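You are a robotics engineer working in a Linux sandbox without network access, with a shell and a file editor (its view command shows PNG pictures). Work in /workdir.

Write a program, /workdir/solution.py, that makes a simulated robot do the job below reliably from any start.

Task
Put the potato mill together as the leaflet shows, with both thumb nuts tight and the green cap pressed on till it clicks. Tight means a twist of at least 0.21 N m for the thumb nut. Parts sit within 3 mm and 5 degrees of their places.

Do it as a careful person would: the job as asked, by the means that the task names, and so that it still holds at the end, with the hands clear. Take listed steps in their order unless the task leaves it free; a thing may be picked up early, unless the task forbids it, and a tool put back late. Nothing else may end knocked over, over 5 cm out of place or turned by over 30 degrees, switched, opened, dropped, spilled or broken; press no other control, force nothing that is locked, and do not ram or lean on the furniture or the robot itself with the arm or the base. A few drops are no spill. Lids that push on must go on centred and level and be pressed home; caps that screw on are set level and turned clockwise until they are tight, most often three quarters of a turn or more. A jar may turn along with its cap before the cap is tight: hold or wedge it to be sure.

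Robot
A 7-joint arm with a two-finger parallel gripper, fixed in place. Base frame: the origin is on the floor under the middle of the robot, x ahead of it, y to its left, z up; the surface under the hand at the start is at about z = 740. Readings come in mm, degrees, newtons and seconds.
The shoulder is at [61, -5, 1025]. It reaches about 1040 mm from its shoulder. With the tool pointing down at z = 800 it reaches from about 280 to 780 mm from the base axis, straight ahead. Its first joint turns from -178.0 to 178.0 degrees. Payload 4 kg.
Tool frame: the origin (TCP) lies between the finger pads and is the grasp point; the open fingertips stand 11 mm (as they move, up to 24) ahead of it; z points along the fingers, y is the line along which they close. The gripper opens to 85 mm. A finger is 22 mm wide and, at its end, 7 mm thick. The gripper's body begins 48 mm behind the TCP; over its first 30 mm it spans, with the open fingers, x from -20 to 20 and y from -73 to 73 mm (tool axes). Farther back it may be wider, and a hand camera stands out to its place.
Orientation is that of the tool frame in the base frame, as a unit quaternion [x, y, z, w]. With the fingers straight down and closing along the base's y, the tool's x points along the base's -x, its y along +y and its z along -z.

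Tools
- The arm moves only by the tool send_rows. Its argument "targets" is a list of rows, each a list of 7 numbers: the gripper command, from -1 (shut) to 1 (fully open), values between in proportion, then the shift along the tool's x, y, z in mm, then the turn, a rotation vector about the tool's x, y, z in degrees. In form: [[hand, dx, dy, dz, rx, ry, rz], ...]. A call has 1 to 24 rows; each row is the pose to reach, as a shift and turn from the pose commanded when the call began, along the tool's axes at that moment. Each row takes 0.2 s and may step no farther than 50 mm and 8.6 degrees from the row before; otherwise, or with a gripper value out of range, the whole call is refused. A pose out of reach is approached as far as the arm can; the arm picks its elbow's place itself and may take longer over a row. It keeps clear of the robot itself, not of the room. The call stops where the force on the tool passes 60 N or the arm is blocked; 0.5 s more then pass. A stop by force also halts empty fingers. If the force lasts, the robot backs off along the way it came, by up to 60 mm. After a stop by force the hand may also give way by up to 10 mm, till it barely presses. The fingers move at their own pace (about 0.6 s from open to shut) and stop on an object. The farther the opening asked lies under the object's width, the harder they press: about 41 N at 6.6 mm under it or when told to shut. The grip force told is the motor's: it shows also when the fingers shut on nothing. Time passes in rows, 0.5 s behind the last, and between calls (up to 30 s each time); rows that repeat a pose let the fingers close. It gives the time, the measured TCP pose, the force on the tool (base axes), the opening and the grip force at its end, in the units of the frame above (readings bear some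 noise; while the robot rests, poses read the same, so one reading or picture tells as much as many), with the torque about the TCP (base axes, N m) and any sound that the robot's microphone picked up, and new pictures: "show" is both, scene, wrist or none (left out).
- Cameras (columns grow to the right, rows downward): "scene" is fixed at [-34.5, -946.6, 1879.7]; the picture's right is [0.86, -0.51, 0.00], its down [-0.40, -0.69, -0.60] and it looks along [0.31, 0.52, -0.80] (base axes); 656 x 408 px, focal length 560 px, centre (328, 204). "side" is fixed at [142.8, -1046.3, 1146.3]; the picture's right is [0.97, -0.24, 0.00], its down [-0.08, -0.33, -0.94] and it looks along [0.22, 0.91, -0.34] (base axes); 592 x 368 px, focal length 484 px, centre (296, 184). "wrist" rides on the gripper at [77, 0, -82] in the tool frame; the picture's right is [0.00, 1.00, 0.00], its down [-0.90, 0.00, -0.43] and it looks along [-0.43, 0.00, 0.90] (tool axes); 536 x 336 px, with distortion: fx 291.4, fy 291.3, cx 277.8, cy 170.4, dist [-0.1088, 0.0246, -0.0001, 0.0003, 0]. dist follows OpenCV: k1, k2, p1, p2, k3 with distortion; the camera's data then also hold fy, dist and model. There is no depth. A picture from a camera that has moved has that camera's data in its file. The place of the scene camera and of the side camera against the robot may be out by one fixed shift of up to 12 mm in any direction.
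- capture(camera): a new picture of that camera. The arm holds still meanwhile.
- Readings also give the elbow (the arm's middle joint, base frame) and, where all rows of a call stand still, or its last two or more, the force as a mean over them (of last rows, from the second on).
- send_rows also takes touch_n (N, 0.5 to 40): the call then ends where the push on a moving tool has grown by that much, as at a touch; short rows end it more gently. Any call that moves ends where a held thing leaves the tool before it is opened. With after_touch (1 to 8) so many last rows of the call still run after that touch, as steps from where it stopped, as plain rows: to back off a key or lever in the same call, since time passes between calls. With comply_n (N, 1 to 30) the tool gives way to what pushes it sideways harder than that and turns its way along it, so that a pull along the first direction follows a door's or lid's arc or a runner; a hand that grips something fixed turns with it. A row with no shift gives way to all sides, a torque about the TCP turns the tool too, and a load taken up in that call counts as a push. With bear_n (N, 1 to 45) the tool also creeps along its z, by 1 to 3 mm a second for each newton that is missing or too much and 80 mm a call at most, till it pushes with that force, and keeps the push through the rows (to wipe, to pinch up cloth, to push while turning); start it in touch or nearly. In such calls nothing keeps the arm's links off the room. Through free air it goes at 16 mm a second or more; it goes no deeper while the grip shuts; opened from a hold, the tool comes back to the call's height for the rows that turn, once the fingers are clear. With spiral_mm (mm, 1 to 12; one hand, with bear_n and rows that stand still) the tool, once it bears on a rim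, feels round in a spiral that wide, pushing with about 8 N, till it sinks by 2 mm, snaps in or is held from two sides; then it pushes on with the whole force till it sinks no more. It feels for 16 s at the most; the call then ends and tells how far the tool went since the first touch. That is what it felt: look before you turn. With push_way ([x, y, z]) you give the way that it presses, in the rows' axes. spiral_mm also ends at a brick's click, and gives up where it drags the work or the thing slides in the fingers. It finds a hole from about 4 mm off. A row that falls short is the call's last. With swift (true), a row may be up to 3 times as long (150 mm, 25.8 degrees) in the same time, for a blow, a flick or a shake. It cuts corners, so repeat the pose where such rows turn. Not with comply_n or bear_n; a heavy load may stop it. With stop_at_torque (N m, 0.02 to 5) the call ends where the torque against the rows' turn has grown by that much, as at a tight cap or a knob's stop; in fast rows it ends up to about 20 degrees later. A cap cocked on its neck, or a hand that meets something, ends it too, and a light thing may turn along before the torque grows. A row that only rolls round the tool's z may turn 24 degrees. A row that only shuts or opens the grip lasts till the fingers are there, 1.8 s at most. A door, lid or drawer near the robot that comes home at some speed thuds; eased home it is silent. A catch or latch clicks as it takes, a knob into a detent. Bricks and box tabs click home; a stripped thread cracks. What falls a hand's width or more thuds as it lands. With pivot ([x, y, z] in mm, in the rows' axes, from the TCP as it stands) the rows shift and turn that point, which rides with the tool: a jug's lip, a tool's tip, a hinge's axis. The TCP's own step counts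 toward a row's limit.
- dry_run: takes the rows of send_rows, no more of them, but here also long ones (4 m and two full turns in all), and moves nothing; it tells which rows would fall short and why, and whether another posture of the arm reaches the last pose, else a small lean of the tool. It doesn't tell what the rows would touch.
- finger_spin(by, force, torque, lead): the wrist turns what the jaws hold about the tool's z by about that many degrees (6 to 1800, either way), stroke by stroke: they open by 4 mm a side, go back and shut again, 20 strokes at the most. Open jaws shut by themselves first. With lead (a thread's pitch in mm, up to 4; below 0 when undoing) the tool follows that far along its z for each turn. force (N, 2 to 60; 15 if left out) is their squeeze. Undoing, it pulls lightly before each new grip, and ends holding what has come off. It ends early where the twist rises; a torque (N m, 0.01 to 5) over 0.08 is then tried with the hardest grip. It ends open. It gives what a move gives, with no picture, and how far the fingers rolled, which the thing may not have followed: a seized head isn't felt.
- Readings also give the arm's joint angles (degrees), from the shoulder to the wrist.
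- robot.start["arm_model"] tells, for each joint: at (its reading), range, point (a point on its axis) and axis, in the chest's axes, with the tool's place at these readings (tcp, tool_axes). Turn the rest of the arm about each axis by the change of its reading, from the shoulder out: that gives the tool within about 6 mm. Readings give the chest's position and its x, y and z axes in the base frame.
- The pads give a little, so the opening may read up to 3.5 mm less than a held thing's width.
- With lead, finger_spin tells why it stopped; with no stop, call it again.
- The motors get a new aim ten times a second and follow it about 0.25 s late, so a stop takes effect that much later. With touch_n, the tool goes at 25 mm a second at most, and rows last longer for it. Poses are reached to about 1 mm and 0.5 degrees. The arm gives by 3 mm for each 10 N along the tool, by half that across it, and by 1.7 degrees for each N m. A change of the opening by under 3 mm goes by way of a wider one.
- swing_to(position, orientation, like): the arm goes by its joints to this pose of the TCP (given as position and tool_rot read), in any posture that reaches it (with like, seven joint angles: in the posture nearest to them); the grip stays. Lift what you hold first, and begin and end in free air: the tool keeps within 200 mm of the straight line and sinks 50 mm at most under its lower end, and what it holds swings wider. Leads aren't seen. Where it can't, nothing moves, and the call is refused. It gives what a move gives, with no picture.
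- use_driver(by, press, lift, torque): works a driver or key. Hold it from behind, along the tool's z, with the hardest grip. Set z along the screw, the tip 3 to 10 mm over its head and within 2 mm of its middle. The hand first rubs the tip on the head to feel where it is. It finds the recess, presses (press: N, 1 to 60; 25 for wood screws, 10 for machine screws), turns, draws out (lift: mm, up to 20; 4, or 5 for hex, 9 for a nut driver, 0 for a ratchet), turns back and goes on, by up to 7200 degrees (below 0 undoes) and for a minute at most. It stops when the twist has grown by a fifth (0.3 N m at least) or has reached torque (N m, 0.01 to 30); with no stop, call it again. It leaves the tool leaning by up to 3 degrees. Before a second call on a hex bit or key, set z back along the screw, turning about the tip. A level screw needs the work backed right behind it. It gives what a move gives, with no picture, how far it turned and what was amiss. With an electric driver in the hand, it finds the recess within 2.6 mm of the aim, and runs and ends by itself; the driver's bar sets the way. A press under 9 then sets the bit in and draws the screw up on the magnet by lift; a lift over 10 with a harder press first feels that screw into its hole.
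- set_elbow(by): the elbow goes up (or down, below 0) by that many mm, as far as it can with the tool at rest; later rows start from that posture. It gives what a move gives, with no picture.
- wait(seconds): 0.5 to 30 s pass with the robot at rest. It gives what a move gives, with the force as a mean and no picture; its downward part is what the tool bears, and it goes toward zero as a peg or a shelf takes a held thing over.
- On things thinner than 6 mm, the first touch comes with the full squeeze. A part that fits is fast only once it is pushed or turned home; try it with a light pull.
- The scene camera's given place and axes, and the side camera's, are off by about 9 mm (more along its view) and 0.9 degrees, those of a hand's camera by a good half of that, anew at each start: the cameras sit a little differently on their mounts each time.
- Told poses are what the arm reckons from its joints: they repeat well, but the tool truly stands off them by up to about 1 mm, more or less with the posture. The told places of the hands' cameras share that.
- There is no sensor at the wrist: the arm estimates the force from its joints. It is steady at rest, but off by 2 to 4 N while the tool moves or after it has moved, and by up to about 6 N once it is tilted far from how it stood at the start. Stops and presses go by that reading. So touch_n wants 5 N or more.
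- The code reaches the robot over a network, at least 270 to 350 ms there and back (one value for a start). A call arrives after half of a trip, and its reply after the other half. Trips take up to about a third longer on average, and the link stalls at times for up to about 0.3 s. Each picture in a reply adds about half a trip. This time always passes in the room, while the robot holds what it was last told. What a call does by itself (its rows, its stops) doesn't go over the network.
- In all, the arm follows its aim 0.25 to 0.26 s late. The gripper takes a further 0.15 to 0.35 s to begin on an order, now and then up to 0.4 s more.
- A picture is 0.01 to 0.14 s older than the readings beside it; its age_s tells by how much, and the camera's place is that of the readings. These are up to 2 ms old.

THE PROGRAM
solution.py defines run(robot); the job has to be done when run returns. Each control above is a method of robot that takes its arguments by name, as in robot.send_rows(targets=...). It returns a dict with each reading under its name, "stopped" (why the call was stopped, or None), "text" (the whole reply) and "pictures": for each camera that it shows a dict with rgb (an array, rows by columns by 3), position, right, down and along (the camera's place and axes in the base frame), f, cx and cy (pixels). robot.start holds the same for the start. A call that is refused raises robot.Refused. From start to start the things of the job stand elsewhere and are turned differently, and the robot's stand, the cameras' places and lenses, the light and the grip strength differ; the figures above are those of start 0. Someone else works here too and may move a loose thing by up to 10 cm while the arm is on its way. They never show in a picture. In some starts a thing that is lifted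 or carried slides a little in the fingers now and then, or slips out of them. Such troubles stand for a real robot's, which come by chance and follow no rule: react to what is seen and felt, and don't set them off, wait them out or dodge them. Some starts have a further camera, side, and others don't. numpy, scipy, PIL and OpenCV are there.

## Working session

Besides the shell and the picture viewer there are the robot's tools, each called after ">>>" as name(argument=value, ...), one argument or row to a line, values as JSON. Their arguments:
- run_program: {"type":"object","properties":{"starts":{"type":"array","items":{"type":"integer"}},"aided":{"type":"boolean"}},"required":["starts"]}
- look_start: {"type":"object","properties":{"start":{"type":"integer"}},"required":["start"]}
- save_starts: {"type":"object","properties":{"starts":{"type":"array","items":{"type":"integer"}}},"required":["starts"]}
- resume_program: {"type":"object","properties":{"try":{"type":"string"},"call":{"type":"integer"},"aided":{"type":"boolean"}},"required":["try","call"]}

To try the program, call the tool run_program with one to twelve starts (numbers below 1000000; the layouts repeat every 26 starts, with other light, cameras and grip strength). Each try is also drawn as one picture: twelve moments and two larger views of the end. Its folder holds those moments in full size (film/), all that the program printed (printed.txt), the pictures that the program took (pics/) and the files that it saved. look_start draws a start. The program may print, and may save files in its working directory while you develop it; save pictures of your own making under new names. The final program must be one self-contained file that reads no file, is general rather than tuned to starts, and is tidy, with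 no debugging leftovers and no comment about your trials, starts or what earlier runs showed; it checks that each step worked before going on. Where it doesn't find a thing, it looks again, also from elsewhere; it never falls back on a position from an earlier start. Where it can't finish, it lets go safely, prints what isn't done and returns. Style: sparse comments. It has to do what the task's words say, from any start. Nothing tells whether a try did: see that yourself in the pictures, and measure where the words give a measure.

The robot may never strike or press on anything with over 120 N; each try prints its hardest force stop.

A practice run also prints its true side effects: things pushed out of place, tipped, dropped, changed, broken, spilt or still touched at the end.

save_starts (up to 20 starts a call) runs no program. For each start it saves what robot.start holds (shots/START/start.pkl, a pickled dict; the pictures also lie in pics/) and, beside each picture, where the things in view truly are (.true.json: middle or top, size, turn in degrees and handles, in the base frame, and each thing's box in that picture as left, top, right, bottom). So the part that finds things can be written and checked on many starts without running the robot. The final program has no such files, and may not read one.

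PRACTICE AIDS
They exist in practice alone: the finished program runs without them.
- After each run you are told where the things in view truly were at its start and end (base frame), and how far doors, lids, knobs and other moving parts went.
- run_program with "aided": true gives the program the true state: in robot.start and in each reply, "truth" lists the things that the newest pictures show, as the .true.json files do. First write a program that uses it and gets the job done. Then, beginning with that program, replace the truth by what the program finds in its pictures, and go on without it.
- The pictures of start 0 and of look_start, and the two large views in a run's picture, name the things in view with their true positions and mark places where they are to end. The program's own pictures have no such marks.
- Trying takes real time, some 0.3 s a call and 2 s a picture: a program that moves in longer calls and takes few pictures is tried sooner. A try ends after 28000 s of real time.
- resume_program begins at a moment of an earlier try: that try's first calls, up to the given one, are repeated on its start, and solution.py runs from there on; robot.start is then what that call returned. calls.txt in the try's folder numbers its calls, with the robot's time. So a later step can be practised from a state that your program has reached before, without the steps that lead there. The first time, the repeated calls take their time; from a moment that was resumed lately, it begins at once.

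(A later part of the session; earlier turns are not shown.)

```bash
cd /workdir; awk '/===== thumb nut/{f=1} f' runs/027_start53/log.txt | sed -n '/^stroke/,$p' | cut -c1-330 | sed -n '1,24p;60,90p'
```

```text
stroke 0.0 12 [95.0, 35.26, -8.84, 82.35, 5.69, 62.93, 90.4] [95.0, 35.26, -8.84, 82.35, 5.69, 62.93, -85.6]
  #264 send_rows {'n': 1, 'to': [0.0, 0.0, 0.0, 0.0, 0.0, 0.0, 0.0]} t 527.4 p [-32.5, 512.3, 982.7] F [0, -2, 3] w 43.3 q [95, 32, -9, 75, 5, 74, 40]  
  #265 swing_to {} t 531.0 p [-31.6, 512.3, 961.8] F [2, -2, 4] w 43.3 q [94, 33, -11, 78, 6, 70, 91]  
  #266 send_rows {'touch_n': 10, 'n': 10, 'to': [0.0, -0.1, -0.1, 40.3, 0.1, -0.2, 0.2]} t 533.8 p [-31.6, 512.4, 921.2] F [1, -2, 3] w 43.3 q [94, 36, -11, 81, 7, 64, 89]  
  #267 send_rows {'touch_n': 10, 'n': 4, 'to': [0.0, 0.1, -0.2, 4.7, -0.3, 0.2, -0.3]} t 535.4 p [-31.3, 511.6, 916.3] F [1, -2, 2] w 43.3 q [93, 36, -11, 82, 7, 63, 90]  
  #268 send_rows {'n': 24, 'to': [0.0, 0.0, 0.0, 0.0, 0.0, 0.0, 0.0]} t 543.6 p [-31.0, 511.8, 916.6] F [0, -4, 1] w 42.8 q [67, 53, -68, 81, 49, 78, 59]  
  #269 send_rows {'n': 24, 'to': [0.0, 0.0, 0.0, 0.0, 0.0, 0.0, 0.0]} t 551.0 p [-31.5, 511.6, 917.0] F [0, -1, 2] w 43.3 q [67, 53, -68, 81, 49, 78, 59]  
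  #270 send_rows {'n': 24, 'to': [0.0, 0.0, 0.0, 0.0, 0.0, 0.0, 0.0]} t 558.2 p [-31.0, 512.3, 917.0] F [-2, -3, 2] w 43.3 q [67, 53, -68, 81, 49, 78, 60]  
  #271 send_rows {'n': 24, 'to': [0.0, 0.0, 0.0, 0.0, 0.0, 0.0, 0.0]} t 565.4 p [-31.3, 512.2, 916.9] F [0, -2, 2] w 43.3 q [67, 53, -68, 81, 49, 78, 59]  
  #272 send_rows {'n': 24, 'to': [0.0, 0.0, 0.0, 0.0, 0.0, 0.0, 0.0]} t 572.6 p [-31.3, 511.6, 916.8] F [-1, -3, 2] w 43.5 q [67, 53, -68, 81, 49, 78, 59]  
  #273 send_rows {'n': 24, 'to': [0.0, 0.0, 0.0, 0.0, 0.0, 0.0, 0.0]} t 579.9 p [-31.1, 512.0, 916.9] F [0, -2, 2] w 43.5 q [67, 53, -68, 81, 49, 78, 59]  
  #274 send_rows {'n': 24, 'to': [0.0, 0.0, 0.0, 0.0, 0.0, 0.0, 0.0]} t 587.1 p [-31.4, 512.1, 917.3] F [0, -4, 2] w 43.5 q [67, 53, -69, 81, 49, 78, 58]  
  #275 send_rows {'n': 24, 'to': [0.0, 0.0, 0.0, 0.0, 0.0, 0.0, 0.0]} t 594.6 p [-31.3, 511.7, 916.9] F [1, -2, 2] w 43.5 q [68, 51, -65, 81, 47, 77, 60]  
  #276 send_rows {'n': 24, 'to': [0.0, 0.0, 0.0, 0.0, 0.0, 0.0, 0.0]} t 601.9 p [-31.0, 512.1, 917.2] F [-1, -2, 3] w 42.8 q [68, 51, -65, 81, 47, 77, 60]  
  #277 send_rows {'n': 24, 'to': [0.0, 0.0, 0.0, 0.0, 0.0, 0.0, 0.0]} t 609.2 p [-31.4, 512.5, 916.9] F [-1, -3, 0] w 43.3 q [68, 51, -65, 81, 47, 77, 60]  
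  #278 send_rows {'n': 24, 'to': [0.0, 0.0, 0.0, 0.0, 0.0, 0.0, 0.0]} t 616.5 p [-30.6, 511.9, 916.6] F [0, -2, 0] w 43.3 q [68, 51, -66, 81, 47, 76, 60]  
  #279 send_rows {'n': 24, 'to': [0.0, 0.0, 0.0, 0.0, 0.0, 0.0, 0.0]} t 624.0 p [-31.0, 511.8, 915.9] F [1, -3, 4] w 43.5 q [68, 51, -65, 81, 47, 77, 60]  
  #280 send_rows {'n': 24, 'to': [0.0, 0.0, 0.0, 0.0, 0.0, 0.0, 0.0]} t 631.7 p [-31.0, 512.1, 917.4] F [-2, -2, 2] w 42.8 q [68, 51, -66, 81, 47, 77, 60]  
  #281 send_rows {'n': 4, 'to': [0.0, 0.0, 0.0, 0.0, 0.0, -0.0, 48.0]} t 633.3 p [-31.1, 512.5, 916.9] F [1, -2, 2] w 42.8 q [82, 39, -32, 81, 21, 66, 31]  
  #282 send_rows {'n': 1, 'to': [-1.0, 0.0, 0.0, 0.0, 0.0, 0.0, 0.0]} t 634.7 p [-32.2, 511.5, 916.5] F [-1, -5, 2] w 30.0 q [82, 39, -32, 81, 21, 66, 31]  
  #283 send_rows {'stop_at_torque': 0.48, 'n': 22, 'to': [-1.0, 0.0, 0.0, 0.0, 0.0, -0.0, 88.0]} t 641.1 p [-32.8, 512.6, 914.8] F [-2, -3, 2] w 29.3 q [94, 36, -10, 82, 6, 63, -46]  
wrench 0.48  -0.06 27.3
  #284 send_rows {'n': 1, 'to': [0.0, 0.0, 0.0, 0.0, 0.0, 0.0, 0.0]} t 642.5 p [-31.6, 512.4, 917.0] F [0, -3, 1] w 43.3 q [94, 36, -10, 82, 6, 63, -46]  
  #285 send_rows {'n': 6, 'to': [0.0, -0.2, 0.1, 0.5, 0.0, -0.1, -87.7]} t 644.7 p [-31.1, 512.2, 916.1] F [-2, -2, 1] w 43.3 q [67, 53, -69, 81, 49, 79, 10]  
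  #314 send_rows {'n': 1, 'to': [-1.0, 0.0, 0.0, 0.0, 0.0, 0.0, 0.0]} t 737.5 p [-27.8, 508.8, 916.6] F [-3, -8, 4] w 29.3 q [65, 69, -93, 80, 69, 97, 0]  
  #315 send_rows {'stop_at_torque': 0.48, 'n': 22, 'to': [-1.0, 0.0, 0.0, 0.0, 0.0, -0.0, 88.0]} t 744.4 p [-33.2, 512.0, 914.7] F [-10, 0, 2] w 29.5 q [66, 61, -81, 80, 59, 87, -83]  
wrench 0.48  0.01 26.6
  #316 send_rows {'n': 1, 'to': [0.0, 0.0, 0.0, 0.0, 0.0, 0.0, 0.0]} t 746.2 p [-33.2, 512.1, 914.7] F [0, -2, 2] w 43.5 q [66, 60, -80, 80, 59, 87, -83]  
  #317 send_rows {'n': 6, 'to': [0.0, 0.8, 1.3, -1.8, -0.3, 0.4, -87.7]} t 748.6 p [-24.9, 511.9, 917.6] F [0, -1, 2] w 43.5 q [65, 69, -94, 81, 70, 98, -2]  
  #318 send_rows {'n': 1, 'to': [-1.0, 0.0, 0.0, 0.0, 0.0, 0.0, 0.0]} t 750.5 p [-27.5, 508.4, 918.3] F [-5, -10, 4] w 29.3 q [65, 69, -94, 81, 70, 98, -1]  
  #319 send_rows {'stop_at_torque': 0.48, 'n': 22, 'to': [-1.0, 0.0, 0.0, 0.0, 0.0, -0.0, 88.0]} t 752.5 p [-26.5, 506.7, 918.0] F [0, -1, 3] w 29.5 q [65, 68, -93, 81, 68, 96, -14] stopped in row 5: the torque grew by the amount asked; the commanded pose is now the measured one 
wrench 0.48 stopped in row 5: the torque g -0.01 26.9
  #320 send_rows {'n': 1, 'to': [0.0, 0.0, 0.0, 0.0, 0.0, 0.0, 0.0]} t 754.0 p [-27.2, 507.2, 918.2] F [-1, 0, 2] w 43.5 q [65, 68, -92, 81, 68, 96, -14]  
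  #321 send_rows {'n': 2, 'to': [0.0, 6.7, 0.2, 1.6, 0.1, 0.8, -13.8]} t 755.3 p [-31.0, 512.3, 916.2] F [-2, 0, 3] w 43.5 q [65, 70, -96, 81, 71, 99, -1]  
  #322 send_rows {'n': 1, 'to': [-1.0, 0.0, 0.0, 0.0, 0.0, 0.0, 0.0]} t 757.2 p [-31.1, 512.2, 916.2] F [-2, 0, 3] w 29.5 q [66, 70, -96, 80, 71, 99, -2]  
  #323 send_rows {'stop_at_torque': 0.48, 'n': 22, 'to': [-1.0, 0.0, 0.0, 0.0, 0.0, -0.0, 88.0]} t 764.0 p [-33.7, 512.1, 914.7] F [-6, -4, 2] w 29.5 q [65, 63, -84, 81, 62, 89, -85]  
wrench 0.48  -0.1 26.5
  #324 send_rows {'n': 1, 'to': [0.0, 0.0, 0.0, 0.0, 0.0, 0.0, 0.0]} t 765.8 p [-33.6, 512.2, 914.8] F [0, -3, 2] w 43.5 q [65, 63, -84, 81, 62, 89, -85]  
  #325 send_rows {'n': 6, 'to': [0.0, 1.0, 1.7, -1.7, -0.3, -0.0, -87.9]} t 768.3 p [-29.7, 512.3, 917.9] F [-2, -2, 2] w 43.5 q [66, 71, -97, 81, 72, 100, -2]  
  #326 send_rows {'n': 1, 'to': [-1.0, 0.0, 0.0, 0.0, 0.0, 0.0, 0.0]} t 770.2 p [-29.9, 511.7, 917.9] F [-3, -4, 3] w 29.5 q [66, 71, -97, 81, 72, 100, -2]  
  #327 send_rows {'stop_at_torque': 0.48, 'n': 22, 'to': [-1.0, 0.0, 0.0, 0.0, 0.0, -0.0, 88.0]} t 776.6 p [-33.4, 512.7, 917.5] F [-8, -1, 2] w 29.5 q [65, 64, -86, 81, 64, 91, -86]  
wrench 0.48  -0.04 26.4
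  #328 send_rows {'n': 1, 'to': [0.0, 0.0, 0.0, 0.0, 0.0, 0.0, 0.0]} t 778.5 p [-33.4, 512.8, 917.6] F [-1, -2, 2] w 42.8 q [65, 64, -86, 81, 64, 91, -86]  
  #329 send_rows {'n': 6, 'to': [0.0, 0.3, 1.8, 1.1, -0.2, -0.3, -87.8]} t 780.9 p [-27.4, 511.4, 916.7] F [-1, -2, 1] w 42.8 q [66, 72, -99, 81, 73, 101, -3]  
  #330 send_rows {'n': 1, 'to': [-1.0, 0.0, 0.0, 0.0, 0.0, 0.0, 0.0]} t 782.8 p [-28.3, 510.5, 916.9] F [-1, -5, 3] w 29.5 q [66, 72, -98, 81, 73, 102, -3]  
  #331 send_rows {'stop_at_torque': 0.48, 'n': 22, 'to': [-1.0, 0.0, 0.0, 0.0, 0.0, -0.0, 88.0]} t 788.8 p [-34.1, 511.7, 916.7] F [-10, 1, 2] w 29.5 q [66, 62, -83, 81, 61, 88, -85]  
wrench 0.48  0.01 26.3
  #332 send_rows {'n': 1, 'to': [0.0, 0.0, 0.0, 0.0, 0.0, 0.0, 0.0]} t 790.6 p [-34.1, 511.7, 916.7] F [0, -1, 2] w 42.8 q [66, 62, -83, 81, 61, 88, -85]  
  #333 send_rows {'n': 6, 'to': [0.0, 1.7, 1.9, 0.2, 0.1, 0.0, -87.9]} t 793.0 p [-25.1, 512.4, 917.1] F [0, -2, 0] w 42.8 q [65, 70, -96, 80, 72, 100, -1]  
  #334 send_rows {'n': 1, 'to': [-1.0, 0.0, 0.0, 0.0, 0.0, 0.0, 0.0]} t 795.1 p [-26.9, 509.4, 917.3] F [-4, -7, 0] w 29.5 q [65, 70, -96, 81, 71, 100, -2]  
  #335 send_rows {'stop_at_torque': 0.48, 'n': 22, 'to': [-1.0, 0.0, 0.0, 0.0, 0.0, -0.0, 88.0]} t 799.1 p [-26.0, 509.1, 916.6] F [2, -4, 2] w 0.0 q [65, 66, -89, 81, 66, 94, -49] stopped in row 14: the held thing left the tool; the commanded pose is now the measured one 
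wrench 0.48 stopped in row 14: the held th -0.22 19.0
  #336 send_rows {'n': 1, 'to': [0.0, 0.0, 0.0, 0.0, 0.0, 0.0, 0.0]} t 800.7 p [-26.0, 508.9, 916.5] F [1, -3, 2] w 42.8 q [64, 66, -89, 81, 66, 93, -49]  
  #337 send_rows {'n': 4, 'to': [0.0, 3.9, -5.2, -0.1, 0.0, 0.3, -50.3]} t 802.6 p [-19.9, 509.7, 916.7] F [17, -12, 5] w 43.3 q [65, 71, -97, 80, 72, 101, -2]  
  #338 send_rows {'n': 1, 'to': [-1.0, 0.0, 0.0, 0.0, 0.0, 0.0, 0.0]} t 804.5 p [-22.7, 512.0, 916.3] F [14, -5, 4] w 0.0 q [66, 71, -97, 80, 72, 101, -2]  
```

```bash
cd /workdir; cat dev/nuts.py; for s in 52 53 54 55 56 57 58 59 60 61 62 63; do echo == $s; grep -E '^(wrench|stroke)' runs/027_start$s/log.txt | awk '{ if($1=="stroke") printf "\n stroke %s: ", $2; else { t=($0~/torque/)?"T":(($0~/held/)?"H":(($0~/stopped/)?"S":".")); printf "%s%s%d ", ($2=="0.24"?"~":""), t, $NF } } END {print ""}' | cut -c1-260; done
```

```text
import re,sys,glob
for r in sys.argv[1:]:
    L=open(r+'/log.txt').read(); out=[]
    for sec in L.split('===== thumb nut')[1:]:
        sec=sec.split('=====')[0]
        if '\nstroke' not in sec: continue
        a,b=sec.split('\nstroke',1); y=lambda s:re.findall(r'\nplaced .* c \[.*, (\d+)\] yaw (-?[\d.]+)',s)
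        ya,yb=y(a),y(b)
        if ya and yb: out.append((round((float(ya[-1][1])-float(yb[-1][1])+180)%360-180),yb[-1][0],b.count('\nwrench')))
    print(r[5:],out)
== 52

 stroke 0.0: T37 T36 T36 T36 T36 T36 
 stroke 0.0: T36 T37 T36 T36 T36 T36 
== 53

 stroke 0.0: .27 .27 .26 .26 .26 .26 .26 .26 .26 T26 .26 .26 .26 H19 .21 .21 ~.20 ~.20 ~.19 ~.21 .22 .22 .20 .19 .21 .21 .21 .22 .20 .21 .20 .18 .21 .20 .21 .22 ~.21 ~.21 ~.21 ~.21 .22 .20 .22 .20 .22 .20 .21 .22 .22 .20 .21 .22 .20 .21 .21 .22 ~.21 ~.20 ~.22 
== 54

 stroke 24.0: T29 T28 T29 T29 T28 T29 
 stroke 0.0: .28 .28 .28 T29 .28 .28 T28 .28 T29 .29 .29 .28 .28 .29 .28 .28 ~T28 ~.29 ~T29 ~.29 
== 55

 stroke 0.0: .20 .20 .20 T20 .20 .20 .20 .20 H17 .16 .15 .16 .17 .15 .17 .14 ~.16 ~.17 ~.16 ~.17 .16 .14 .16 .11 .17 .17 .16 .15 .15 .15 .13 .16 .16 .15 .11 .15 ~.17 ~.16 ~.16 ~.16 .11 .16 .13 .15 .10 .17 .17 .16 .17 .17 .15 .16 .17 .15 .15 .16 ~.17 ~.16 ~.16 
== 56

 stroke 0.0: T42 T42 T41 T41 T41 T41 
 stroke 0.0: T42 T42 T41 T41 T41 T41 
== 57

 stroke 0.0: T32 .31 .31 .32 T32 .31 .32 .32 T32 .31 .32 T31 .31 T32 .31 .31 ~T31 ~T31 ~T31 ~T32 
 stroke 0.0: .31 .31 T32 T31 .31 T31 .31 T31 T31 .31 T32 
== 58

 stroke 0.0: T28 .28 .29 T28 .29 T28 T28 T28 T28 
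 stroke 0.0: .29 T28 T28 T28 T28 .29 .28 T29 T28 
== 59

 stroke 0.0: T30 .31 .31 T30 .30 T30 .30 T31 T30 .30 T30 
 stroke 0.0: T30 T30 T30 .30 .31 T30 T30 T30 
== 60

 stroke 0.0: T24 .24 .23 .23 .24 .23 .23 .23 .23 .23 .23 .23 .23 .24 .23 .23 ~T23 ~T23 ~T23 ~T23 
 stroke 0.0: .24 .24 .24 .23 .23 .23 .23 .23 .24 .24 .23 .23 .23 .23 .23 T24 ~T24 ~T23 ~T23 ~T23 
== 61

 stroke 0.0: T44 T44 T44 T44 T45 T44 
 stroke 0.0: T44 T44 T44 T44 T45 T44 
== 62

 stroke 0.0: T40 T40 T41 T40 T40 .41 T41 
 stroke 0.0: T40 T41 T40 T41 T40 T40 
== 63

 stroke 0.0: T40 T40 T41 T40 T40 T40 
 stroke 0.0: T40 T41 T41 T40 T41 T41 
```

```bash
cd /workdir; awk '/===== thumb nut/{f=1} f' runs/027_start55/log.txt | sed -n '/^stroke/,$p' | cut -c1-260 | sed -n '1,8p;17,66p'
```

```text
stroke 0.0 12 [71.69, 60.59, 0.0, 30.62, -0.08, 88.81, 88.22] [71.69, 60.59, 0.0, 30.62, -0.08, 88.81, -87.78]
  #268 send_rows {'n': 1, 'to': [0.0, 0.0, 0.0, 0.0, 0.0, 0.0, 0.0]} t 529.3 p [272.2, 646.9, 969.2] F [1, -1, 0] w 43.7 q [72, 61, 1, 19, -2, 99, -2]  
  #269 swing_to {} t 535.0 p [272.5, 647.5, 960.8] F [0, -2, 1] w 43.7 q [71, 62, -3, 20, 3, 98, 88]  
  #270 send_rows {'touch_n': 10, 'n': 9, 'to': [0.0, 0.2, -0.4, 39.6, 0.0, 0.1, 0.1]} t 537.6 p [271.9, 646.6, 921.7] F [0, -1, 1] w 43.7 q [71, 61, -3, 30, 3, 90, 87]  
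  #271 send_rows {'touch_n': 10, 'n': 4, 'to': [0.0, -0.0, 0.6, 5.5, 0.0, 0.1, 0.1]} t 539.2 p [272.0, 646.9, 916.3] F [1, -1, 0] w 43.7 q [71, 61, -3, 30, 3, 89, 87]  
  #272 send_rows {'n': 24, 'to': [0.0, 0.0, 0.0, 0.0, 0.0, 0.0, 0.0]} t 547.5 p [272.7, 647.8, 915.9] F [1, 0, 0] w 43.7 q [64, 64, -40, 29, 35, 92, 78]  
  #273 send_rows {'n': 24, 'to': [0.0, 0.0, 0.0, 0.0, 0.0, 0.0, 0.0]} t 555.7 p [272.6, 647.7, 916.0] F [1, -1, 0] w 42.8 q [65, 64, -34, 29, 30, 91, 79]  
  #274 send_rows {'n': 24, 'to': [0.0, 0.0, 0.0, 0.0, 0.0, 0.0, 0.0]} t 563.7 p [272.0, 647.2, 915.6] F [1, -2, 0] w 42.8 q [65, 64, -33, 29, 29, 91, 80]  
  #283 send_rows {'n': 24, 'to': [0.0, 0.0, 0.0, 0.0, 0.0, 0.0, 0.0]} t 634.8 p [271.6, 647.6, 916.3] F [0, -2, 0] w 42.8 q [64, 64, -40, 29, 35, 92, 78]  
  #284 send_rows {'n': 24, 'to': [0.0, 0.0, 0.0, 0.0, 0.0, 0.0, 0.0]} t 642.5 p [272.2, 647.5, 915.4] F [0, -1, 0] w 43.7 q [64, 64, -37, 29, 32, 92, 78]  
  #285 send_rows {'n': 4, 'to': [0.0, 0.0, 0.0, 0.0, 0.0, -0.0, 48.0]} t 644.3 p [271.1, 647.4, 916.2] F [0, -1, 0] w 43.7 q [70, 61, -5, 30, 4, 89, 38]  
  #286 send_rows {'n': 1, 'to': [-1.0, 0.0, 0.0, 0.0, 0.0, 0.0, 0.0]} t 646.1 p [272.0, 647.8, 916.4] F [2, 0, 0] w 29.4 q [70, 61, -6, 30, 5, 90, 39]  
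  #287 send_rows {'stop_at_torque': 0.48, 'n': 22, 'to': [-1.0, 0.0, 0.0, 0.0, -0.0, -0.0, 88.0]} t 652.9 p [271.5, 648.2, 915.8] F [-1, 1, 0] w 29.1 q [73, 60, 6, 31, -6, 89, -46]  
wrench 0.48  -0.17 20.8
  #288 send_rows {'n': 1, 'to': [0.0, 0.0, 0.0, 0.0, 0.0, 0.0, 0.0]} t 655.3 p [271.7, 648.3, 915.8] F [1, -2, 0] w 42.8 q [73, 61, 6, 30, -6, 89, -46]  
  #289 send_rows {'n': 7, 'to': [0.0, -0.1, 1.2, -0.4, -0.3, -0.1, -88.0]} t 658.1 p [272.5, 646.3, 916.3] F [0, -1, 0] w 42.8 q [64, 64, -36, 30, 32, 91, 31]  
  #290 send_rows {'n': 1, 'to': [-1.0, 0.0, 0.0, 0.0, 0.0, 0.0, 0.0]} t 660.0 p [272.3, 646.2, 916.2] F [0, 0, 0] w 29.1 q [64, 64, -36, 30, 32, 91, 31]  
  #291 send_rows {'stop_at_torque': 0.48, 'n': 22, 'to': [-1.0, 0.0, 0.0, 0.0, -0.0, -0.0, 88.0]} t 665.7 p [270.7, 648.1, 915.9] F [-3, 4, 0] w 29.1 q [67, 62, -23, 29, 20, 90, -54]  
wrench 0.48  0.03 20.6
  #292 send_rows {'n': 1, 'to': [0.0, 0.0, 0.0, 0.0, 0.0, 0.0, 0.0]} t 667.6 p [270.8, 648.2, 916.1] F [1, 0, 0] w 43.7 q [67, 62, -23, 29, 20, 90, -54]  
  #293 send_rows {'n': 7, 'to': [0.0, 0.8, 1.5, -0.1, -0.2, 0.0, -88.4]} t 670.3 p [274.7, 645.0, 916.7] F [0, -1, 1] w 43.7 q [64, 65, -40, 29, 35, 93, 31]  
  #294 send_rows {'n': 1, 'to': [-1.0, 0.0, 0.0, 0.0, 0.0, 0.0, 0.0]} t 672.3 p [272.7, 645.0, 917.6] F [-2, -2, 1] w 29.1 q [64, 64, -40, 29, 35, 93, 30]  
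  #295 send_rows {'stop_at_torque': 0.48, 'n': 22, 'to': [-1.0, 0.0, 0.0, 0.0, -0.0, -0.0, 88.0]} t 678.7 p [269.5, 647.6, 915.5] F [-4, 3, 0] w 29.4 q [65, 63, -29, 30, 26, 90, -55]  
wrench 0.48  -0.13 20.5
  #296 send_rows {'n': 1, 'to': [0.0, 0.0, 0.0, 0.0, 0.0, 0.0, 0.0]} t 680.6 p [269.5, 647.6, 915.5] F [1, -2, 0] w 43.7 q [65, 63, -29, 30, 26, 90, -55]  
  #297 send_rows {'n': 6, 'to': [0.0, 2.2, 1.5, -0.7, -0.4, -0.1, -87.6]} t 683.0 p [276.6, 644.4, 916.4] F [1, -1, -1] w 43.7 q [63, 64, -40, 30, 36, 92, 30]  
  #298 send_rows {'n': 1, 'to': [-1.0, 0.0, 0.0, 0.0, 0.0, 0.0, 0.0]} t 684.7 p [272.9, 644.2, 917.3] F [-3, -5, 1] w 29.1 q [64, 64, -40, 29, 36, 93, 30]  
  #299 send_rows {'stop_at_torque': 0.48, 'n': 22, 'to': [-1.0, 0.0, 0.0, 0.0, -0.0, -0.0, 88.0]} t 690.3 p [269.9, 647.1, 916.8] F [0, -1, 0] w 29.1 q [65, 64, -34, 29, 30, 92, -34] stopped in row 18: the torque grew by the amount asked; the commanded pose is
wrench 0.48 stopped in row 18: the torque  0.06 20.8
  #300 send_rows {'n': 1, 'to': [0.0, 0.0, 0.0, 0.0, 0.0, 0.0, 0.0]} t 691.8 p [269.8, 647.1, 916.8] F [0, -2, 0] w 43.7 q [65, 64, -34, 29, 30, 92, -34]  
  #301 send_rows {'n': 5, 'to': [0.0, 1.7, 1.6, 0.6, -0.0, 0.2, -65.7]} t 694.1 p [272.5, 646.8, 915.6] F [1, -1, 0] w 43.7 q [63, 65, -42, 29, 38, 93, 30]  
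  #302 send_rows {'n': 1, 'to': [-1.0, 0.0, 0.0, 0.0, 0.0, 0.0, 0.0]} t 695.7 p [272.1, 646.8, 915.5] F [0, -1, 0] w 29.1 q [63, 65, -42, 29, 38, 93, 30]  
  #303 send_rows {'stop_at_torque': 0.48, 'n': 22, 'to': [-1.0, 0.0, 0.0, 0.0, -0.0, -0.0, 88.0]} t 703.0 p [269.9, 647.9, 914.4] F [-4, 0, 0] w 29.4 q [65, 64, -32, 29, 28, 91, -56]  
wrench 0.48  0.02 20.6
  #304 send_rows {'n': 1, 'to': [0.0, 0.0, 0.0, 0.0, 0.0, 0.0, 0.0]} t 704.9 p [270.0, 648.0, 914.8] F [1, -1, 0] w 43.7 q [65, 64, -32, 29, 28, 91, -56]  
  #305 send_rows {'n': 7, 'to': [0.0, 1.6, 1.6, -1.4, -0.3, 0.1, -88.0]} t 707.7 p [273.8, 645.5, 917.0] F [0, -2, 0] w 43.7 q [63, 64, -42, 30, 38, 92, 29]  
  #306 send_rows {'n': 1, 'to': [-1.0, 0.0, 0.0, 0.0, 0.0, 0.0, 0.0]} t 709.7 p [272.2, 645.7, 917.6] F [-2, -3, -1] w 29.4 q [64, 65, -42, 29, 38, 93, 29]  
  #307 send_rows {'stop_at_torque': 0.48, 'n': 22, 'to': [-1.0, 0.0, 0.0, 0.0, -0.0, -0.0, 88.0]} t 715.6 p [270.3, 648.2, 917.1] F [-4, 4, -1] w 29.4 q [65, 63, -32, 29, 28, 91, -56]  
wrench 0.48  -0.05 20.4
  #308 send_rows {'n': 1, 'to': [0.0, 0.0, 0.0, 0.0, 0.0, 0.0, 0.0]} t 717.4 p [270.3, 648.3, 917.2] F [0, -1, -1] w 42.8 q [65, 63, -32, 29, 28, 91, -56]  
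  #309 send_rows {'n': 6, 'to': [0.0, 1.2, 1.8, 1.0, -0.2, 0.0, -87.8]} t 719.9 p [275.8, 644.6, 916.3] F [0, -1, 0] w 42.8 q [63, 65, -42, 29, 38, 93, 30]  
  #310 send_rows {'n': 1, 'to': [-1.0, 0.0, 0.0, 0.0, 0.0, 0.0, 0.0]} t 721.9 p [272.9, 643.9, 917.2] F [-3, -5, 1] w 29.4 q [63, 65, -42, 29, 38, 93, 29]  
  #311 send_rows {'stop_at_torque': 0.48, 'n': 22, 'to': [-1.0, 0.0, 0.0, 0.0, -0.0, -0.0, 88.0]} t 727.5 p [269.8, 647.8, 916.9] F [-5, 5, -1] w 29.4 q [65, 63, -32, 30, 28, 90, -56]  
wrench 0.48  -0.13 20.8
  #312 send_rows {'n': 1, 'to': [0.0, 0.0, 0.0, 0.0, 0.0, 0.0, 0.0]} t 729.5 p [269.7, 647.8, 916.9] F [1, -1, -1] w 42.8 q [65, 63, -32, 30, 28, 90, -56]  
  #313 send_rows {'n': 6, 'to': [0.0, 1.9, 1.6, 0.7, -0.2, -0.3, -87.5]} t 732.0 p [278.7, 644.2, 915.6] F [1, -1, 0] w 42.8 q [63, 65, -42, 29, 38, 93, 29]  
  #314 send_rows {'n': 1, 'to': [-1.0, 0.0, 0.0, 0.0, 0.0, 0.0, 0.0]} t 734.3 p [273.6, 643.0, 916.3] F [-3, -6, 3] w 29.4 q [63, 65, -42, 29, 38, 94, 29]  
  #315 send_rows {'stop_at_torque': 0.48, 'n': 22, 'to': [-1.0, 0.0, 0.0, 0.0, -0.0, -0.0, 88.0]} t 739.9 p [270.3, 647.9, 914.4] F [-6, 6, 0] w 29.4 q [65, 64, -32, 29, 28, 91, -56]  
wrench 0.48  -0.17 20.9
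  #316 send_rows {'n': 1, 'to': [0.0, 0.0, 0.0, 0.0, 0.0, 0.0, 0.0]} t 741.8 p [270.2, 648.0, 914.5] F [1, -1, 0] w 43.7 q [65, 64, -32, 29, 28, 91, -56]  
  #317 send_rows {'n': 6, 'to': [0.0, 1.4, 1.5, -1.7, -0.1, 0.1, -87.8]} t 744.6 p [280.2, 643.4, 917.3] F [0, -1, -1] w 43.7 q [63, 65, -43, 29, 39, 93, 29]  
  #318 send_rows {'n': 1, 'to': [-1.0, 0.0, 0.0, 0.0, 0.0, 0.0, 0.0]} t 746.2 p [275.0, 642.5, 917.7] F [-4, -4, 0] w 29.4 q [63, 65, -43, 28, 38, 94, 29]  
  #319 send_rows {'stop_at_torque': 0.48, 'n': 22, 'to': [-1.0, 0.0, 0.0, 0.0, -0.0, -0.0, 88.0]} t 752.6 p [267.8, 643.3, 918.6] F [1, -2, -1] w 0.0 q [65, 64, -34, 29, 29, 93, -50] stopped in row 22: the held thing left the tool; the commanded pose is now th
wrench 0.48 stopped in row 22: the held th 0.04 17.0
  #320 send_rows {'n': 1, 'to': [0.0, 0.0, 0.0, 0.0, 0.0, 0.0, 0.0]} t 754.4 p [267.9, 643.8, 918.7] F [1, -1, -1] w 43.7 q [65, 63, -34, 30, 29, 92, -50]  
  #321 send_rows {'n': 6, 'to': [0.0, 5.4, -0.8, 2.5, -0.1, 0.6, -81.3]} t 756.9 p [282.3, 644.1, 914.9] F [10, -5, 0] w 45.3 q [63, 65, -43, 29, 39, 93, 29]  
  #322 send_rows {'n': 1, 'to': [-1.0, 0.0, 0.0, 0.0, 0.0, 0.0, 0.0]} t 758.8 p [281.4, 642.7, 915.8] F [8, -9, 1] w 0.0 q [62, 65, -43, 29, 39, 93, 30]  
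  #323 send_rows {'stop_at_torque': 0.48, 'n': 22, 'to': [-1.0, 0.0, 0.0, 0.0, -0.0, -0.0, 88.0]} t 764.1 p [263.7, 642.7, 915.9] F [-9, -15, 4] w 0.0 q [65, 64, -34, 30, 29, 92, -56]  
```

```bash
cd /workdir; awk '/===== thumb nut/{f=1} f' runs/027_start53/log.txt | sed -n '/^stroke/,$p' | cut -c1-220 | sed -n '24,60p'
```

```text
  #285 send_rows {'n': 6, 'to': [0.0, -0.2, 0.1, 0.5, 0.0, -0.1, -87.7]} t 644.7 p [-31.1, 512.2, 916.1] F [-2, -2, 1] w 43.3 q [67, 53, -69, 81, 49, 79, 10]  
  #286 send_rows {'n': 1, 'to': [-1.0, 0.0, 0.0, 0.0, 0.0, 0.0, 0.0]} t 646.6 p [-32.1, 511.2, 915.9] F [-3, -4, 2] w 29.3 q [67, 53, -68, 81, 49, 79, 10]  
  #287 send_rows {'stop_at_torque': 0.48, 'n': 22, 'to': [-1.0, 0.0, 0.0, 0.0, 0.0, -0.0, 88.0]} t 653.5 p [-32.7, 512.3, 914.8] F [-3, -3, 1] w 29.3 q [74, 44, -48, 81, 34, 70, -67]  
wrench 0.48  -0.09 27.0
  #288 send_rows {'n': 1, 'to': [0.0, 0.0, 0.0, 0.0, 0.0, 0.0, 0.0]} t 654.9 p [-31.8, 511.8, 916.1] F [0, -1, 1] w 43.3 q [74, 44, -48, 81, 34, 70, -67]  
  #289 send_rows {'n': 6, 'to': [0.0, 0.4, -0.1, -0.4, -0.2, -0.2, -87.9]} t 657.0 p [-31.2, 512.0, 916.4] F [-1, -1, 2] w 43.3 q [65, 63, -85, 81, 63, 90, 2]  
  #290 send_rows {'n': 1, 'to': [-1.0, 0.0, 0.0, 0.0, 0.0, 0.0, 0.0]} t 658.9 p [-31.7, 511.3, 916.5] F [-2, -5, 2] w 28.8 q [65, 63, -85, 81, 62, 90, 2]  
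  #291 send_rows {'stop_at_torque': 0.48, 'n': 22, 'to': [-1.0, 0.0, 0.0, 0.0, 0.0, -0.0, 88.0]} t 666.2 p [-32.7, 512.4, 916.3] F [-3, 0, 3] w 29.3 q [67, 54, -70, 81, 50, 80, -78]  
wrench 0.48  0.02 26.5
  #292 send_rows {'n': 1, 'to': [0.0, 0.0, 0.0, 0.0, 0.0, 0.0, 0.0]} t 668.4 p [-32.6, 512.4, 916.3] F [-1, 0, 3] w 43.3 q [67, 54, -70, 81, 50, 80, -78]  
  #293 send_rows {'n': 7, 'to': [0.0, 0.3, 0.9, -0.2, 0.2, -0.0, -88.2]} t 671.0 p [-30.3, 511.5, 916.9] F [-1, -3, 2] w 43.3 q [65, 64, -87, 81, 64, 91, 2]  
  #294 send_rows {'n': 1, 'to': [-1.0, 0.0, 0.0, 0.0, 0.0, 0.0, 0.0]} t 672.6 p [-30.9, 510.6, 917.3] F [-2, -6, 4] w 29.3 q [65, 64, -86, 81, 64, 91, 2]  
  #295 send_rows {'stop_at_torque': 0.48, 'n': 22, 'to': [-1.0, 0.0, 0.0, 0.0, 0.0, -0.0, 88.0]} t 679.0 p [-32.8, 512.3, 914.7] F [-5, -3, 2] w 29.3 q [67, 55, -72, 81, 52, 81, -79]  
wrench 0.48  -0.01 26.7
  #296 send_rows {'n': 1, 'to': [0.0, 0.0, 0.0, 0.0, 0.0, 0.0, 0.0]} t 680.4 p [-30.9, 511.8, 916.7] F [0, -3, 1] w 43.3 q [67, 55, -72, 81, 52, 81, -79]  
  #297 send_rows {'n': 7, 'to': [0.0, -0.1, -0.8, 0.2, -0.1, 0.0, -88.1]} t 683.0 p [-31.2, 511.8, 916.2] F [-1, -1, 3] w 43.3 q [65, 65, -88, 81, 65, 92, 2]  
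  #298 send_rows {'n': 1, 'to': [-1.0, 0.0, 0.0, 0.0, 0.0, 0.0, 0.0]} t 684.9 p [-31.7, 511.1, 916.4] F [-3, -3, 3] w 29.3 q [65, 65, -88, 81, 65, 92, 1]  
  #299 send_rows {'stop_at_torque': 0.48, 'n': 22, 'to': [-1.0, 0.0, 0.0, 0.0, 0.0, -0.0, 88.0]} t 692.1 p [-32.8, 512.4, 914.7] F [-5, -2, 2] w 29.3 q [66, 56, -74, 81, 53, 82, -80]  
wrench 0.48  -0.14 26.7
  #300 send_rows {'n': 1, 'to': [0.0, 0.0, 0.0, 0.0, 0.0, 0.0, 0.0]} t 694.0 p [-32.8, 512.5, 914.8] F [0, -2, 2] w 43.3 q [66, 56, -74, 81, 53, 82, -80]  
  #301 send_rows {'n': 7, 'to': [0.0, 0.3, 1.2, -1.7, -0.2, 0.1, -88.2]} t 696.6 p [-30.3, 511.5, 918.3] F [-1, -1, 2] w 43.3 q [65, 66, -90, 81, 66, 94, 1]  
  #302 send_rows {'n': 1, 'to': [-1.0, 0.0, 0.0, 0.0, 0.0, 0.0, 0.0]} t 698.5 p [-30.7, 510.3, 918.3] F [-1, -3, 2] w 29.3 q [65, 66, -90, 81, 66, 94, 1]  
  #303 send_rows {'stop_at_torque': 0.48, 'n': 22, 'to': [-1.0, 0.0, 0.0, 0.0, 0.0, -0.0, 88.0]} t 705.3 p [-33.1, 512.0, 917.6] F [-7, -1, 4] w 29.5 q [66, 57, -76, 81, 55, 83, -80]  
wrench 0.48  -0.01 26.7
  #304 send_rows {'n': 1, 'to': [0.0, 0.0, 0.0, 0.0, 0.0, 0.0, 0.0]} t 707.1 p [-33.0, 512.0, 917.6] F [-1, -2, 4] w 43.5 q [66, 57, -76, 81, 55, 83, -81]  
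  #305 send_rows {'n': 6, 'to': [0.0, 0.8, 1.1, 1.1, -0.4, -0.1, -87.5]} t 709.6 p [-28.8, 512.2, 917.2] F [-2, 0, 2] w 43.5 q [65, 67, -91, 81, 67, 94, 0]  
  #306 send_rows {'n': 1, 'to': [-1.0, 0.0, 0.0, 0.0, 0.0, 0.0, 0.0]} t 711.5 p [-30.2, 509.9, 917.4] F [-3, -5, 3] w 29.3 q [65, 67, -91, 81, 67, 95, 0]  
  #307 send_rows {'stop_at_torque': 0.48, 'n': 22, 'to': [-1.0, 0.0, 0.0, 0.0, 0.0, -0.0, 88.0]} t 718.0 p [-32.9, 512.4, 917.3] F [-6, -1, 2] w 29.5 q [66, 58, -78, 81, 57, 85, -82]  
wrench 0.48  -0.14 26.8
  #308 send_rows {'n': 1, 'to': [0.0, 0.0, 0.0, 0.0, 0.0, 0.0, 0.0]} t 719.8 p [-33.0, 512.4, 917.4] F [0, -3, 2] w 43.5 q [66, 58, -78, 81, 57, 85, -82]  
  #309 send_rows {'n': 7, 'to': [0.0, 0.5, 1.3, 0.9, 0.0, -0.1, -88.0]} t 722.4 p [-26.9, 511.7, 915.9] F [0, 0, 1] w 43.5 q [65, 68, -92, 81, 68, 96, 0]  
  #310 send_rows {'n': 1, 'to': [-1.0, 0.0, 0.0, 0.0, 0.0, 0.0, 0.0]} t 724.0 p [-28.8, 509.1, 916.8] F [-2, -4, 1] w 29.3 q [65, 68, -92, 81, 68, 96, 0]  
  #311 send_rows {'stop_at_torque': 0.48, 'n': 22, 'to': [-1.0, 0.0, 0.0, 0.0, 0.0, -0.0, 88.0]} t 731.2 p [-33.0, 511.9, 916.7] F [-9, 2, 1] w 29.5 q [66, 59, -79, 81, 58, 85, -83]  
wrench 0.48  0.05 26.6
  #312 send_rows {'n': 1, 'to': [0.0, 0.0, 0.0, 0.0, 0.0, 0.0, 0.0]} t 733.1 p [-33.0, 511.9, 916.7] F [-1, 0, 2] w 42.8 q [66, 59, -79, 81, 58, 85, -83]  
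  #313 send_rows {'n': 6, 'to': [0.0, 0.9, 1.0, 0.2, -0.0, -0.4, -87.9]} t 735.4 p [-25.5, 512.0, 916.1] F [-2, -2, 3] w 42.8 q [65, 69, -93, 80, 69, 97, 0]  
  #314 send_rows {'n': 1, 'to': [-1.0, 0.0, 0.0, 0.0, 0.0, 0.0, 0.0]} t 737.5 p [-27.8, 508.8, 916.6] F [-3, -8, 4] w 29.3 q [65, 69, -93, 80, 69, 97, 0]  
```

```bash
cd /workdir; grep -v '^  #' runs/027_start63/log.txt | sed -n '/===== hopper/,/===== brass/p' | cut -c1-170; grep -n "force on the tool" -B8 -A3 runs/027_start63/log.txt | cut -c1-250
```

```text
===== hopper 86 206
plan [('hopper', 0, 4)] 0
pick hopper lean 0.0 cost 3.74 support 0.8 moved 0.42 
width 0.0 3
TROUBLE the grip missed it
base now [0.0, 0.0, 0.0] 
found hopper [173.5, 0.87] 
base now [0.0, 0.0, 0.0] 
found hopper [161.91, 0.89] 
plan [('hopper', 0, 4)] 0
pick hopper lean 0.0 cost 4.13 support 0.81 moved 0.23 
width 3.8 3
in hand 0.86 0.88 shift [-0.53, 2.37, -0.4] turn [-0.77, -0.02, -1.08] 
mate [145, 137] [0.67, -0.24, -0.07] [-0.09, 0.03, -0.25] 
in hand 0.87 0.87 shift [0.09, 0.35, -0.11] turn [-0.19, 0.07, -0.1] 
mate [276, 262] [0.0, -0.11, 0.02] [-0.09, -0.02, 0.1] 
down left 0.69 rise 84.0 [0.76, -0.5] [5.2, -1.9, -0.7]
placed 0.89 [-0.42, 0.21, 0.0] 
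===== sieve disc 136 317
plan [('sieve disc', 0, 4)] 0
pick sieve disc lean 0.0 cost 3.86 support 0.79 moved 0.76 
width 21.8 22
in hand 0.79 0.79 shift [-0.15, 0.69, -0.42] turn [0.08, 0.07, 0.0] 
mate [168, 157] [-0.04, -0.02, 0.46] [0.13, 0.04, 0.02] 
in hand 0.78 0.78 shift [0.04, -0.01, -0.16] turn [0.01, 0.05, 0.0] 
mate [220, 208] [-0.17, -0.01, 0.1] [0.04, 0.05, -0.06] 
down left -0.13 rise 8 [0.26, -0.19] [-0.3, -0.7, 0.4]
placed 0.71 [0.09, 0.16, 0.0] 
===== spindle 156 355
plan [('spindle', 0, 0)] 0
pick spindle lean 0.0 cost 0.0 support 0.85 moved 1.3 
width 12.2 12
in hand 0.83 0.83 shift [0.31, 0.57, -0.91] turn [0.21, 0.09, 0.49] 
mate [166, 132] [0.07, -0.05, 0.0] [0.0, 0.0, 0.0] 
in hand 0.82 0.82 shift [0.18, -0.2, -0.17] turn [0.16, 0.06, 0.3] 
mate [271, 196] [0.04, -0.11, 0.0] [0.0, 0.0, 0.0] 
down left 0.26 rise 16.0 [-0.07, -0.27] [-0.8, -0.9, 0.7]
placed 0.82 [-0.5, -0.2, 0.0] 
===== cream sleeve 180 398
plan [('cream sleeve', -12, 4)] 0
pick cream sleeve lean -12.0 cost 3.92 support 0.89 moved 0.78 
width 19.5 20
in hand 0.93 0.93 shift [-0.09, 0.96, -0.29] turn [-0.38, 0.11, 0.08] 
mate [100, 92] [0.17, 0.11, 0.05] [-0.11, -0.03, 0.12] 
in hand 0.92 0.92 shift [0.02, -0.0, -0.02] turn [-0.07, 0.03, 0.01] 
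mate [159, 154] [-0.13, 0.07, -0.04] [-0.03, -0.02, -0.01] 
down left 0.24 rise 76.0 [-0.23, 0.43] [-2.4, 2.9, 2.3]
placed 0.89 [0.32, -0.51, 0.0] 
===== cream sleeve 202 441
plan [('cream sleeve', -114, 6), ('cream sleeve', 45, 36)] 0
pick cream sleeve lean -114 cost 5.93 support 0.93 moved 1.3 
width 18.2 20
in hand 0.92 0.92 shift [-0.35, 0.64, -0.44] turn [-0.04, 0.13, -0.1] 
plan [('cream sleeve', 45, 19), ('cream sleeve', 0, 3)] 0
pick cream sleeve lean 45 cost 19.25 support 0.86 moved 1.2 
width 18.2 20
TROUBLE it slipped out of the fingers
base now [0.0, 0.0, 0.0] 
found cream sleeve [34.73, 0.86] 
base now [0.0, 0.0, 0.0] 
found cream sleeve [32.8, 0.84] 
plan [('cream sleeve', 0, 4)] 0
TROUBLE the arm was stopped: the force on the tool passed its limit at 60 N (the readings are from after the stop); the commanded pose is now the measured one
base now [0.0, 0.0, 0.0] 
found cream sleeve [36.23, 0.86] 
base now [0.0, 0.0, 0.0] 
found cream sleeve [31.64, 0.83] 
plan [('cream sleeve', 0, 4)] 0
TROUBLE the arm was stopped: the force on the tool passed its limit at 60 N (the readings are from after the stop); the commanded pose is now the measured one
base now [0.0, 0.0, 0.0] 
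found cream sleeve [37.22, 0.87] 
base now [0.0, 0.0, 0.0] 
found cream sleeve [32.69, 0.84] 
plan [('cream sleeve', -12, 5)] 0
pick cream sleeve lean -12.0 cost 4.78 support 0.9 moved 1.21 
width 18.9 20
in hand 0.92 0.92 shift [-0.02, 0.65, -0.53] turn [0.07, 0.19, -0.02] 
mate [142, 134] [-0.05, 0.66, -0.4] [0.06, -0.1, -0.13] 
in hand 0.89 0.89 shift [0.13, -0.06, -0.12] turn [0.05, 0.06, -0.01] 
mate [284, 253] [0.26, -0.04, -0.07] [-0.06, -0.07, -0.03] 
down left 0.04 rise 76.0 [0.34, -0.48] [-0.9, -0.1, -0.2]
placed 0.91 [0.32, -0.27, 0.0] 
===== brass collar 306 658
352-  #246 swing_to {} t 545.9 p [392.0, 270.9, 958.6] F [-2, 2, 0] w 0.0 q [34, 5, -2, 138, 42, -6, -2]  
353-  #247 capture wrist
354-  #248 swing_to {} t 550.6 p [470.8, 295.5, 1103.9] F [-2, 2, 1] w 0.0 q [36, 9, -1, 92, 3, 54, -7]  
355-  #249 capture wrist
356-base now [0.0, 0.0, 0.0] 
357-found cream sleeve [32.8, 0.84] 
358-plan [('cream sleeve', 0, 4)] 0
359-  #250 send_rows {'n': 1, 'to': [-0.2, 0.0, 0.0, 0.0, 0.0, 0.0, 0.0]} t 554.0 p [471.3, 295.0, 1103.8] F [-1, 1, 0] w 33.9 q [36, 9, -1, 92, 3, 54, -7]  
360:  #251 swing_to {} t 556.0 p [487.9, 297.7, 1051.6] F [-2, 0, 1] w 33.9 q [35, 16, 1, 90, 0, 54, -17] the force on the tool passed its limit at 60 N (the readings are from after the stop); the commanded pose is now the measured one stops so far: 
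361:TROUBLE the arm was stopped: the force on the tool passed its limit at 60 N (the readings are from after the stop); the commanded pose is now the measured one
362-  #252 send_rows {'n': 1, 'to': [-1.0, 0.0, 0.0, 0.0, 0.0, 0.0, 0.0]} t 557.7 p [487.9, 297.8, 1051.5] F [-2, 2, 0] w 0.0 q [35, 16, 1, 90, 0, 55, -17]  stops so far: 1, the hardest at 60 N
363-  #253 swing_to {} t 561.9 p [395.4, 304.9, 982.5] F [-2, 1, 0] w 0.0 q [59, 7, 4, 127, 61, 23, -65]  stops so far: 1, the hardest at 60 N
364-  #254 capture wrist
--
376-  #264 swing_to {} t 577.7 p [392.3, 270.6, 958.0] F [-2, 2, -1] w 0.0 q [36, 5, 0, 138, 45, -6, -6]  stops so far: 1, the hardest at 60 N
377-  #265 capture wrist
378-  #266 swing_to {} t 582.5 p [471.2, 295.1, 1104.3] F [-3, 1, 0] w 0.0 q [35, 9, -2, 91, 4, 55, -8]  stops so far: 1, the hardest at 60 N
379-  #267 capture wrist
380-base now [0.0, 0.0, 0.0] 
381-found cream sleeve [31.64, 0.83] 
382-plan [('cream sleeve', 0, 4)] 0
383-  #268 send_rows {'n': 1, 'to': [-0.2, 0.0, 0.0, 0.0, 0.0, 0.0, 0.0]} t 586.2 p [471.3, 295.0, 1104.4] F [-2, 1, 0] w 33.9 q [35, 9, -2, 91, 4, 55, -8]  stops so far: 1, the hardest at 60 N
384:  #269 swing_to {} t 588.0 p [487.8, 298.8, 1053.2] F [-1, 0, 0] w 33.9 q [34, 16, -1, 90, 0, 55, -12] the force on the tool passed its limit at 60 N (the readings are from after the stop); the commanded pose is now the measured one stops so far:
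385:TROUBLE the arm was stopped: the force on the tool passed its limit at 60 N (the readings are from after the stop); the commanded pose is now the measured one
386-  #270 send_rows {'n': 1, 'to': [-1.0, 0.0, 0.0, 0.0, 0.0, 0.0, 0.0]} t 589.5 p [487.7, 298.7, 1053.0] F [-1, 1, 0] w 0.0 q [34, 16, -1, 89, 1, 56, -13]  stops so far: 2, the hardest at 60 N
387-  #271 swing_to {} t 593.8 p [397.3, 304.2, 983.1] F [-3, 2, 1] w 0.0 q [55, 8, -1, 126, 62, 24, -66]  stops so far: 2, the hardest at 60 N
388-  #272 capture wrist
--
753-  #542 send_rows {'n': 3, 'to': [-1.0, 1.5, -0.0, 7.6, 0.0, 0.3, 0.0]} t 1248.3 p [415.5, -161.9, 953.6] F [-1, -1, 2] w 19.5 q [-21, 24, 0, 95, 4, 72, 20]  stops so far: 2, the hardest at 60 N
754-  #543 send_rows {'touch_n': 9, 'n': 11, 'to': [-1.0, 2.9, -0.1, 13.1, 0.0, -0.5, 0.0]} t 1251.4 p [416.1, -162.0, 940.6] F [-1, -2, 3] w 19.5 q [-21, 25, 0, 96, 5, 70, 20]  stops so far: 2, the hardest at 60 N
755-down left 0.43 rise 11.5 [0.32, -0.2] [-0.8, -1.6, 2.7]
756-  #544 send_rows {'n': 1, 'to': [-0.2, 0.0, 0.0, 0.0, 0.0, 0.0, 0.0]} t 1252.7 p [416.1, -162.0, 940.6] F [-1, -1, 2] w 33.9 q [-21, 25, 0, 96, 5, 70, 20]  stops so far: 2, the hardest at 60 N
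757-  #545 send_rows {'n': 4, 'to': [-0.2, -0.0, 0.0, -20.0, 0.0, 0.0, 0.0]} t 1254.3 p [420.4, -161.9, 960.2] F [0, -1, 2] w 33.9 q [-20, 24, 0, 93, 5, 74, 20]  stops so far: 2, the hardest at 60 N
758-  #546 send_rows {'n': 4, 'to': [-0.2, -0.1, 0.1, -39.9, 0.1, 0.0, -0.0]} t 1256.0 p [428.4, -161.7, 999.0] F [-1, -1, 1] w 33.9 q [-20, 23, 0, 87, 4, 81, 20]  stops so far: 2, the hardest at 60 N
759-  #547 send_rows {'n': 1, 'to': [-1.0, 0.0, 0.0, 0.0, 0.0, 0.0, 0.0]} t 1257.7 p [428.3, -161.7, 998.9] F [-1, -1, 1] w 0.0 q [-20, 23, 0, 87, 4, 81, 20]  stops so far: 2, the hardest at 60 N
760-  #548 swing_to {} t 1260.0 p [410.9, -163.1, 978.1] F [0, -1, 1] w 0.0 q [-24, 15, 1, 103, 0, 62, -4]  stops so far: 2, the hardest at 60 N
761:  #549 send_rows {'touch_n': 8, 'n': 17, 'to': [-1.0, 0.2, -0.4, 37.6, -0.1, 0.1, -0.0]} t 1263.8 p [412.5, -163.5, 952.4] F [-1, 0, 1] w 0.0 q [-24, 16, 1, 106, -1, 58, -4] stopped in row 15: the force on the tool changed by as much as was asked
762-  #550 send_rows {'bear_n': 20, 'push_way': [-0.009164295011582734, 0.00446127550923572, 0.9999480550097447], 'n': 8, 'to': [-1.0, 0.0, 0.0, 0.0, 0.0, 0.0, 0.0]} t 1266.3 p [413.0, -163.8, 951.2] F [-4, -1, 21] w 0.0 q [-24, 16, 1, 106, 0, 57, -4
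763-  #551 send_rows {'n': 8, 'to': [-1.0, 1.1, -0.2, -60.0, 0.0, 0.0, 0.0]} t 1268.8 p [412.0, -163.3, 1002.0] F [-1, 1, 0] w 0.0 q [-24, 13, 2, 100, 0, 66, -4]  stops so far: 2, the hardest at 60 N
764-DONE
```

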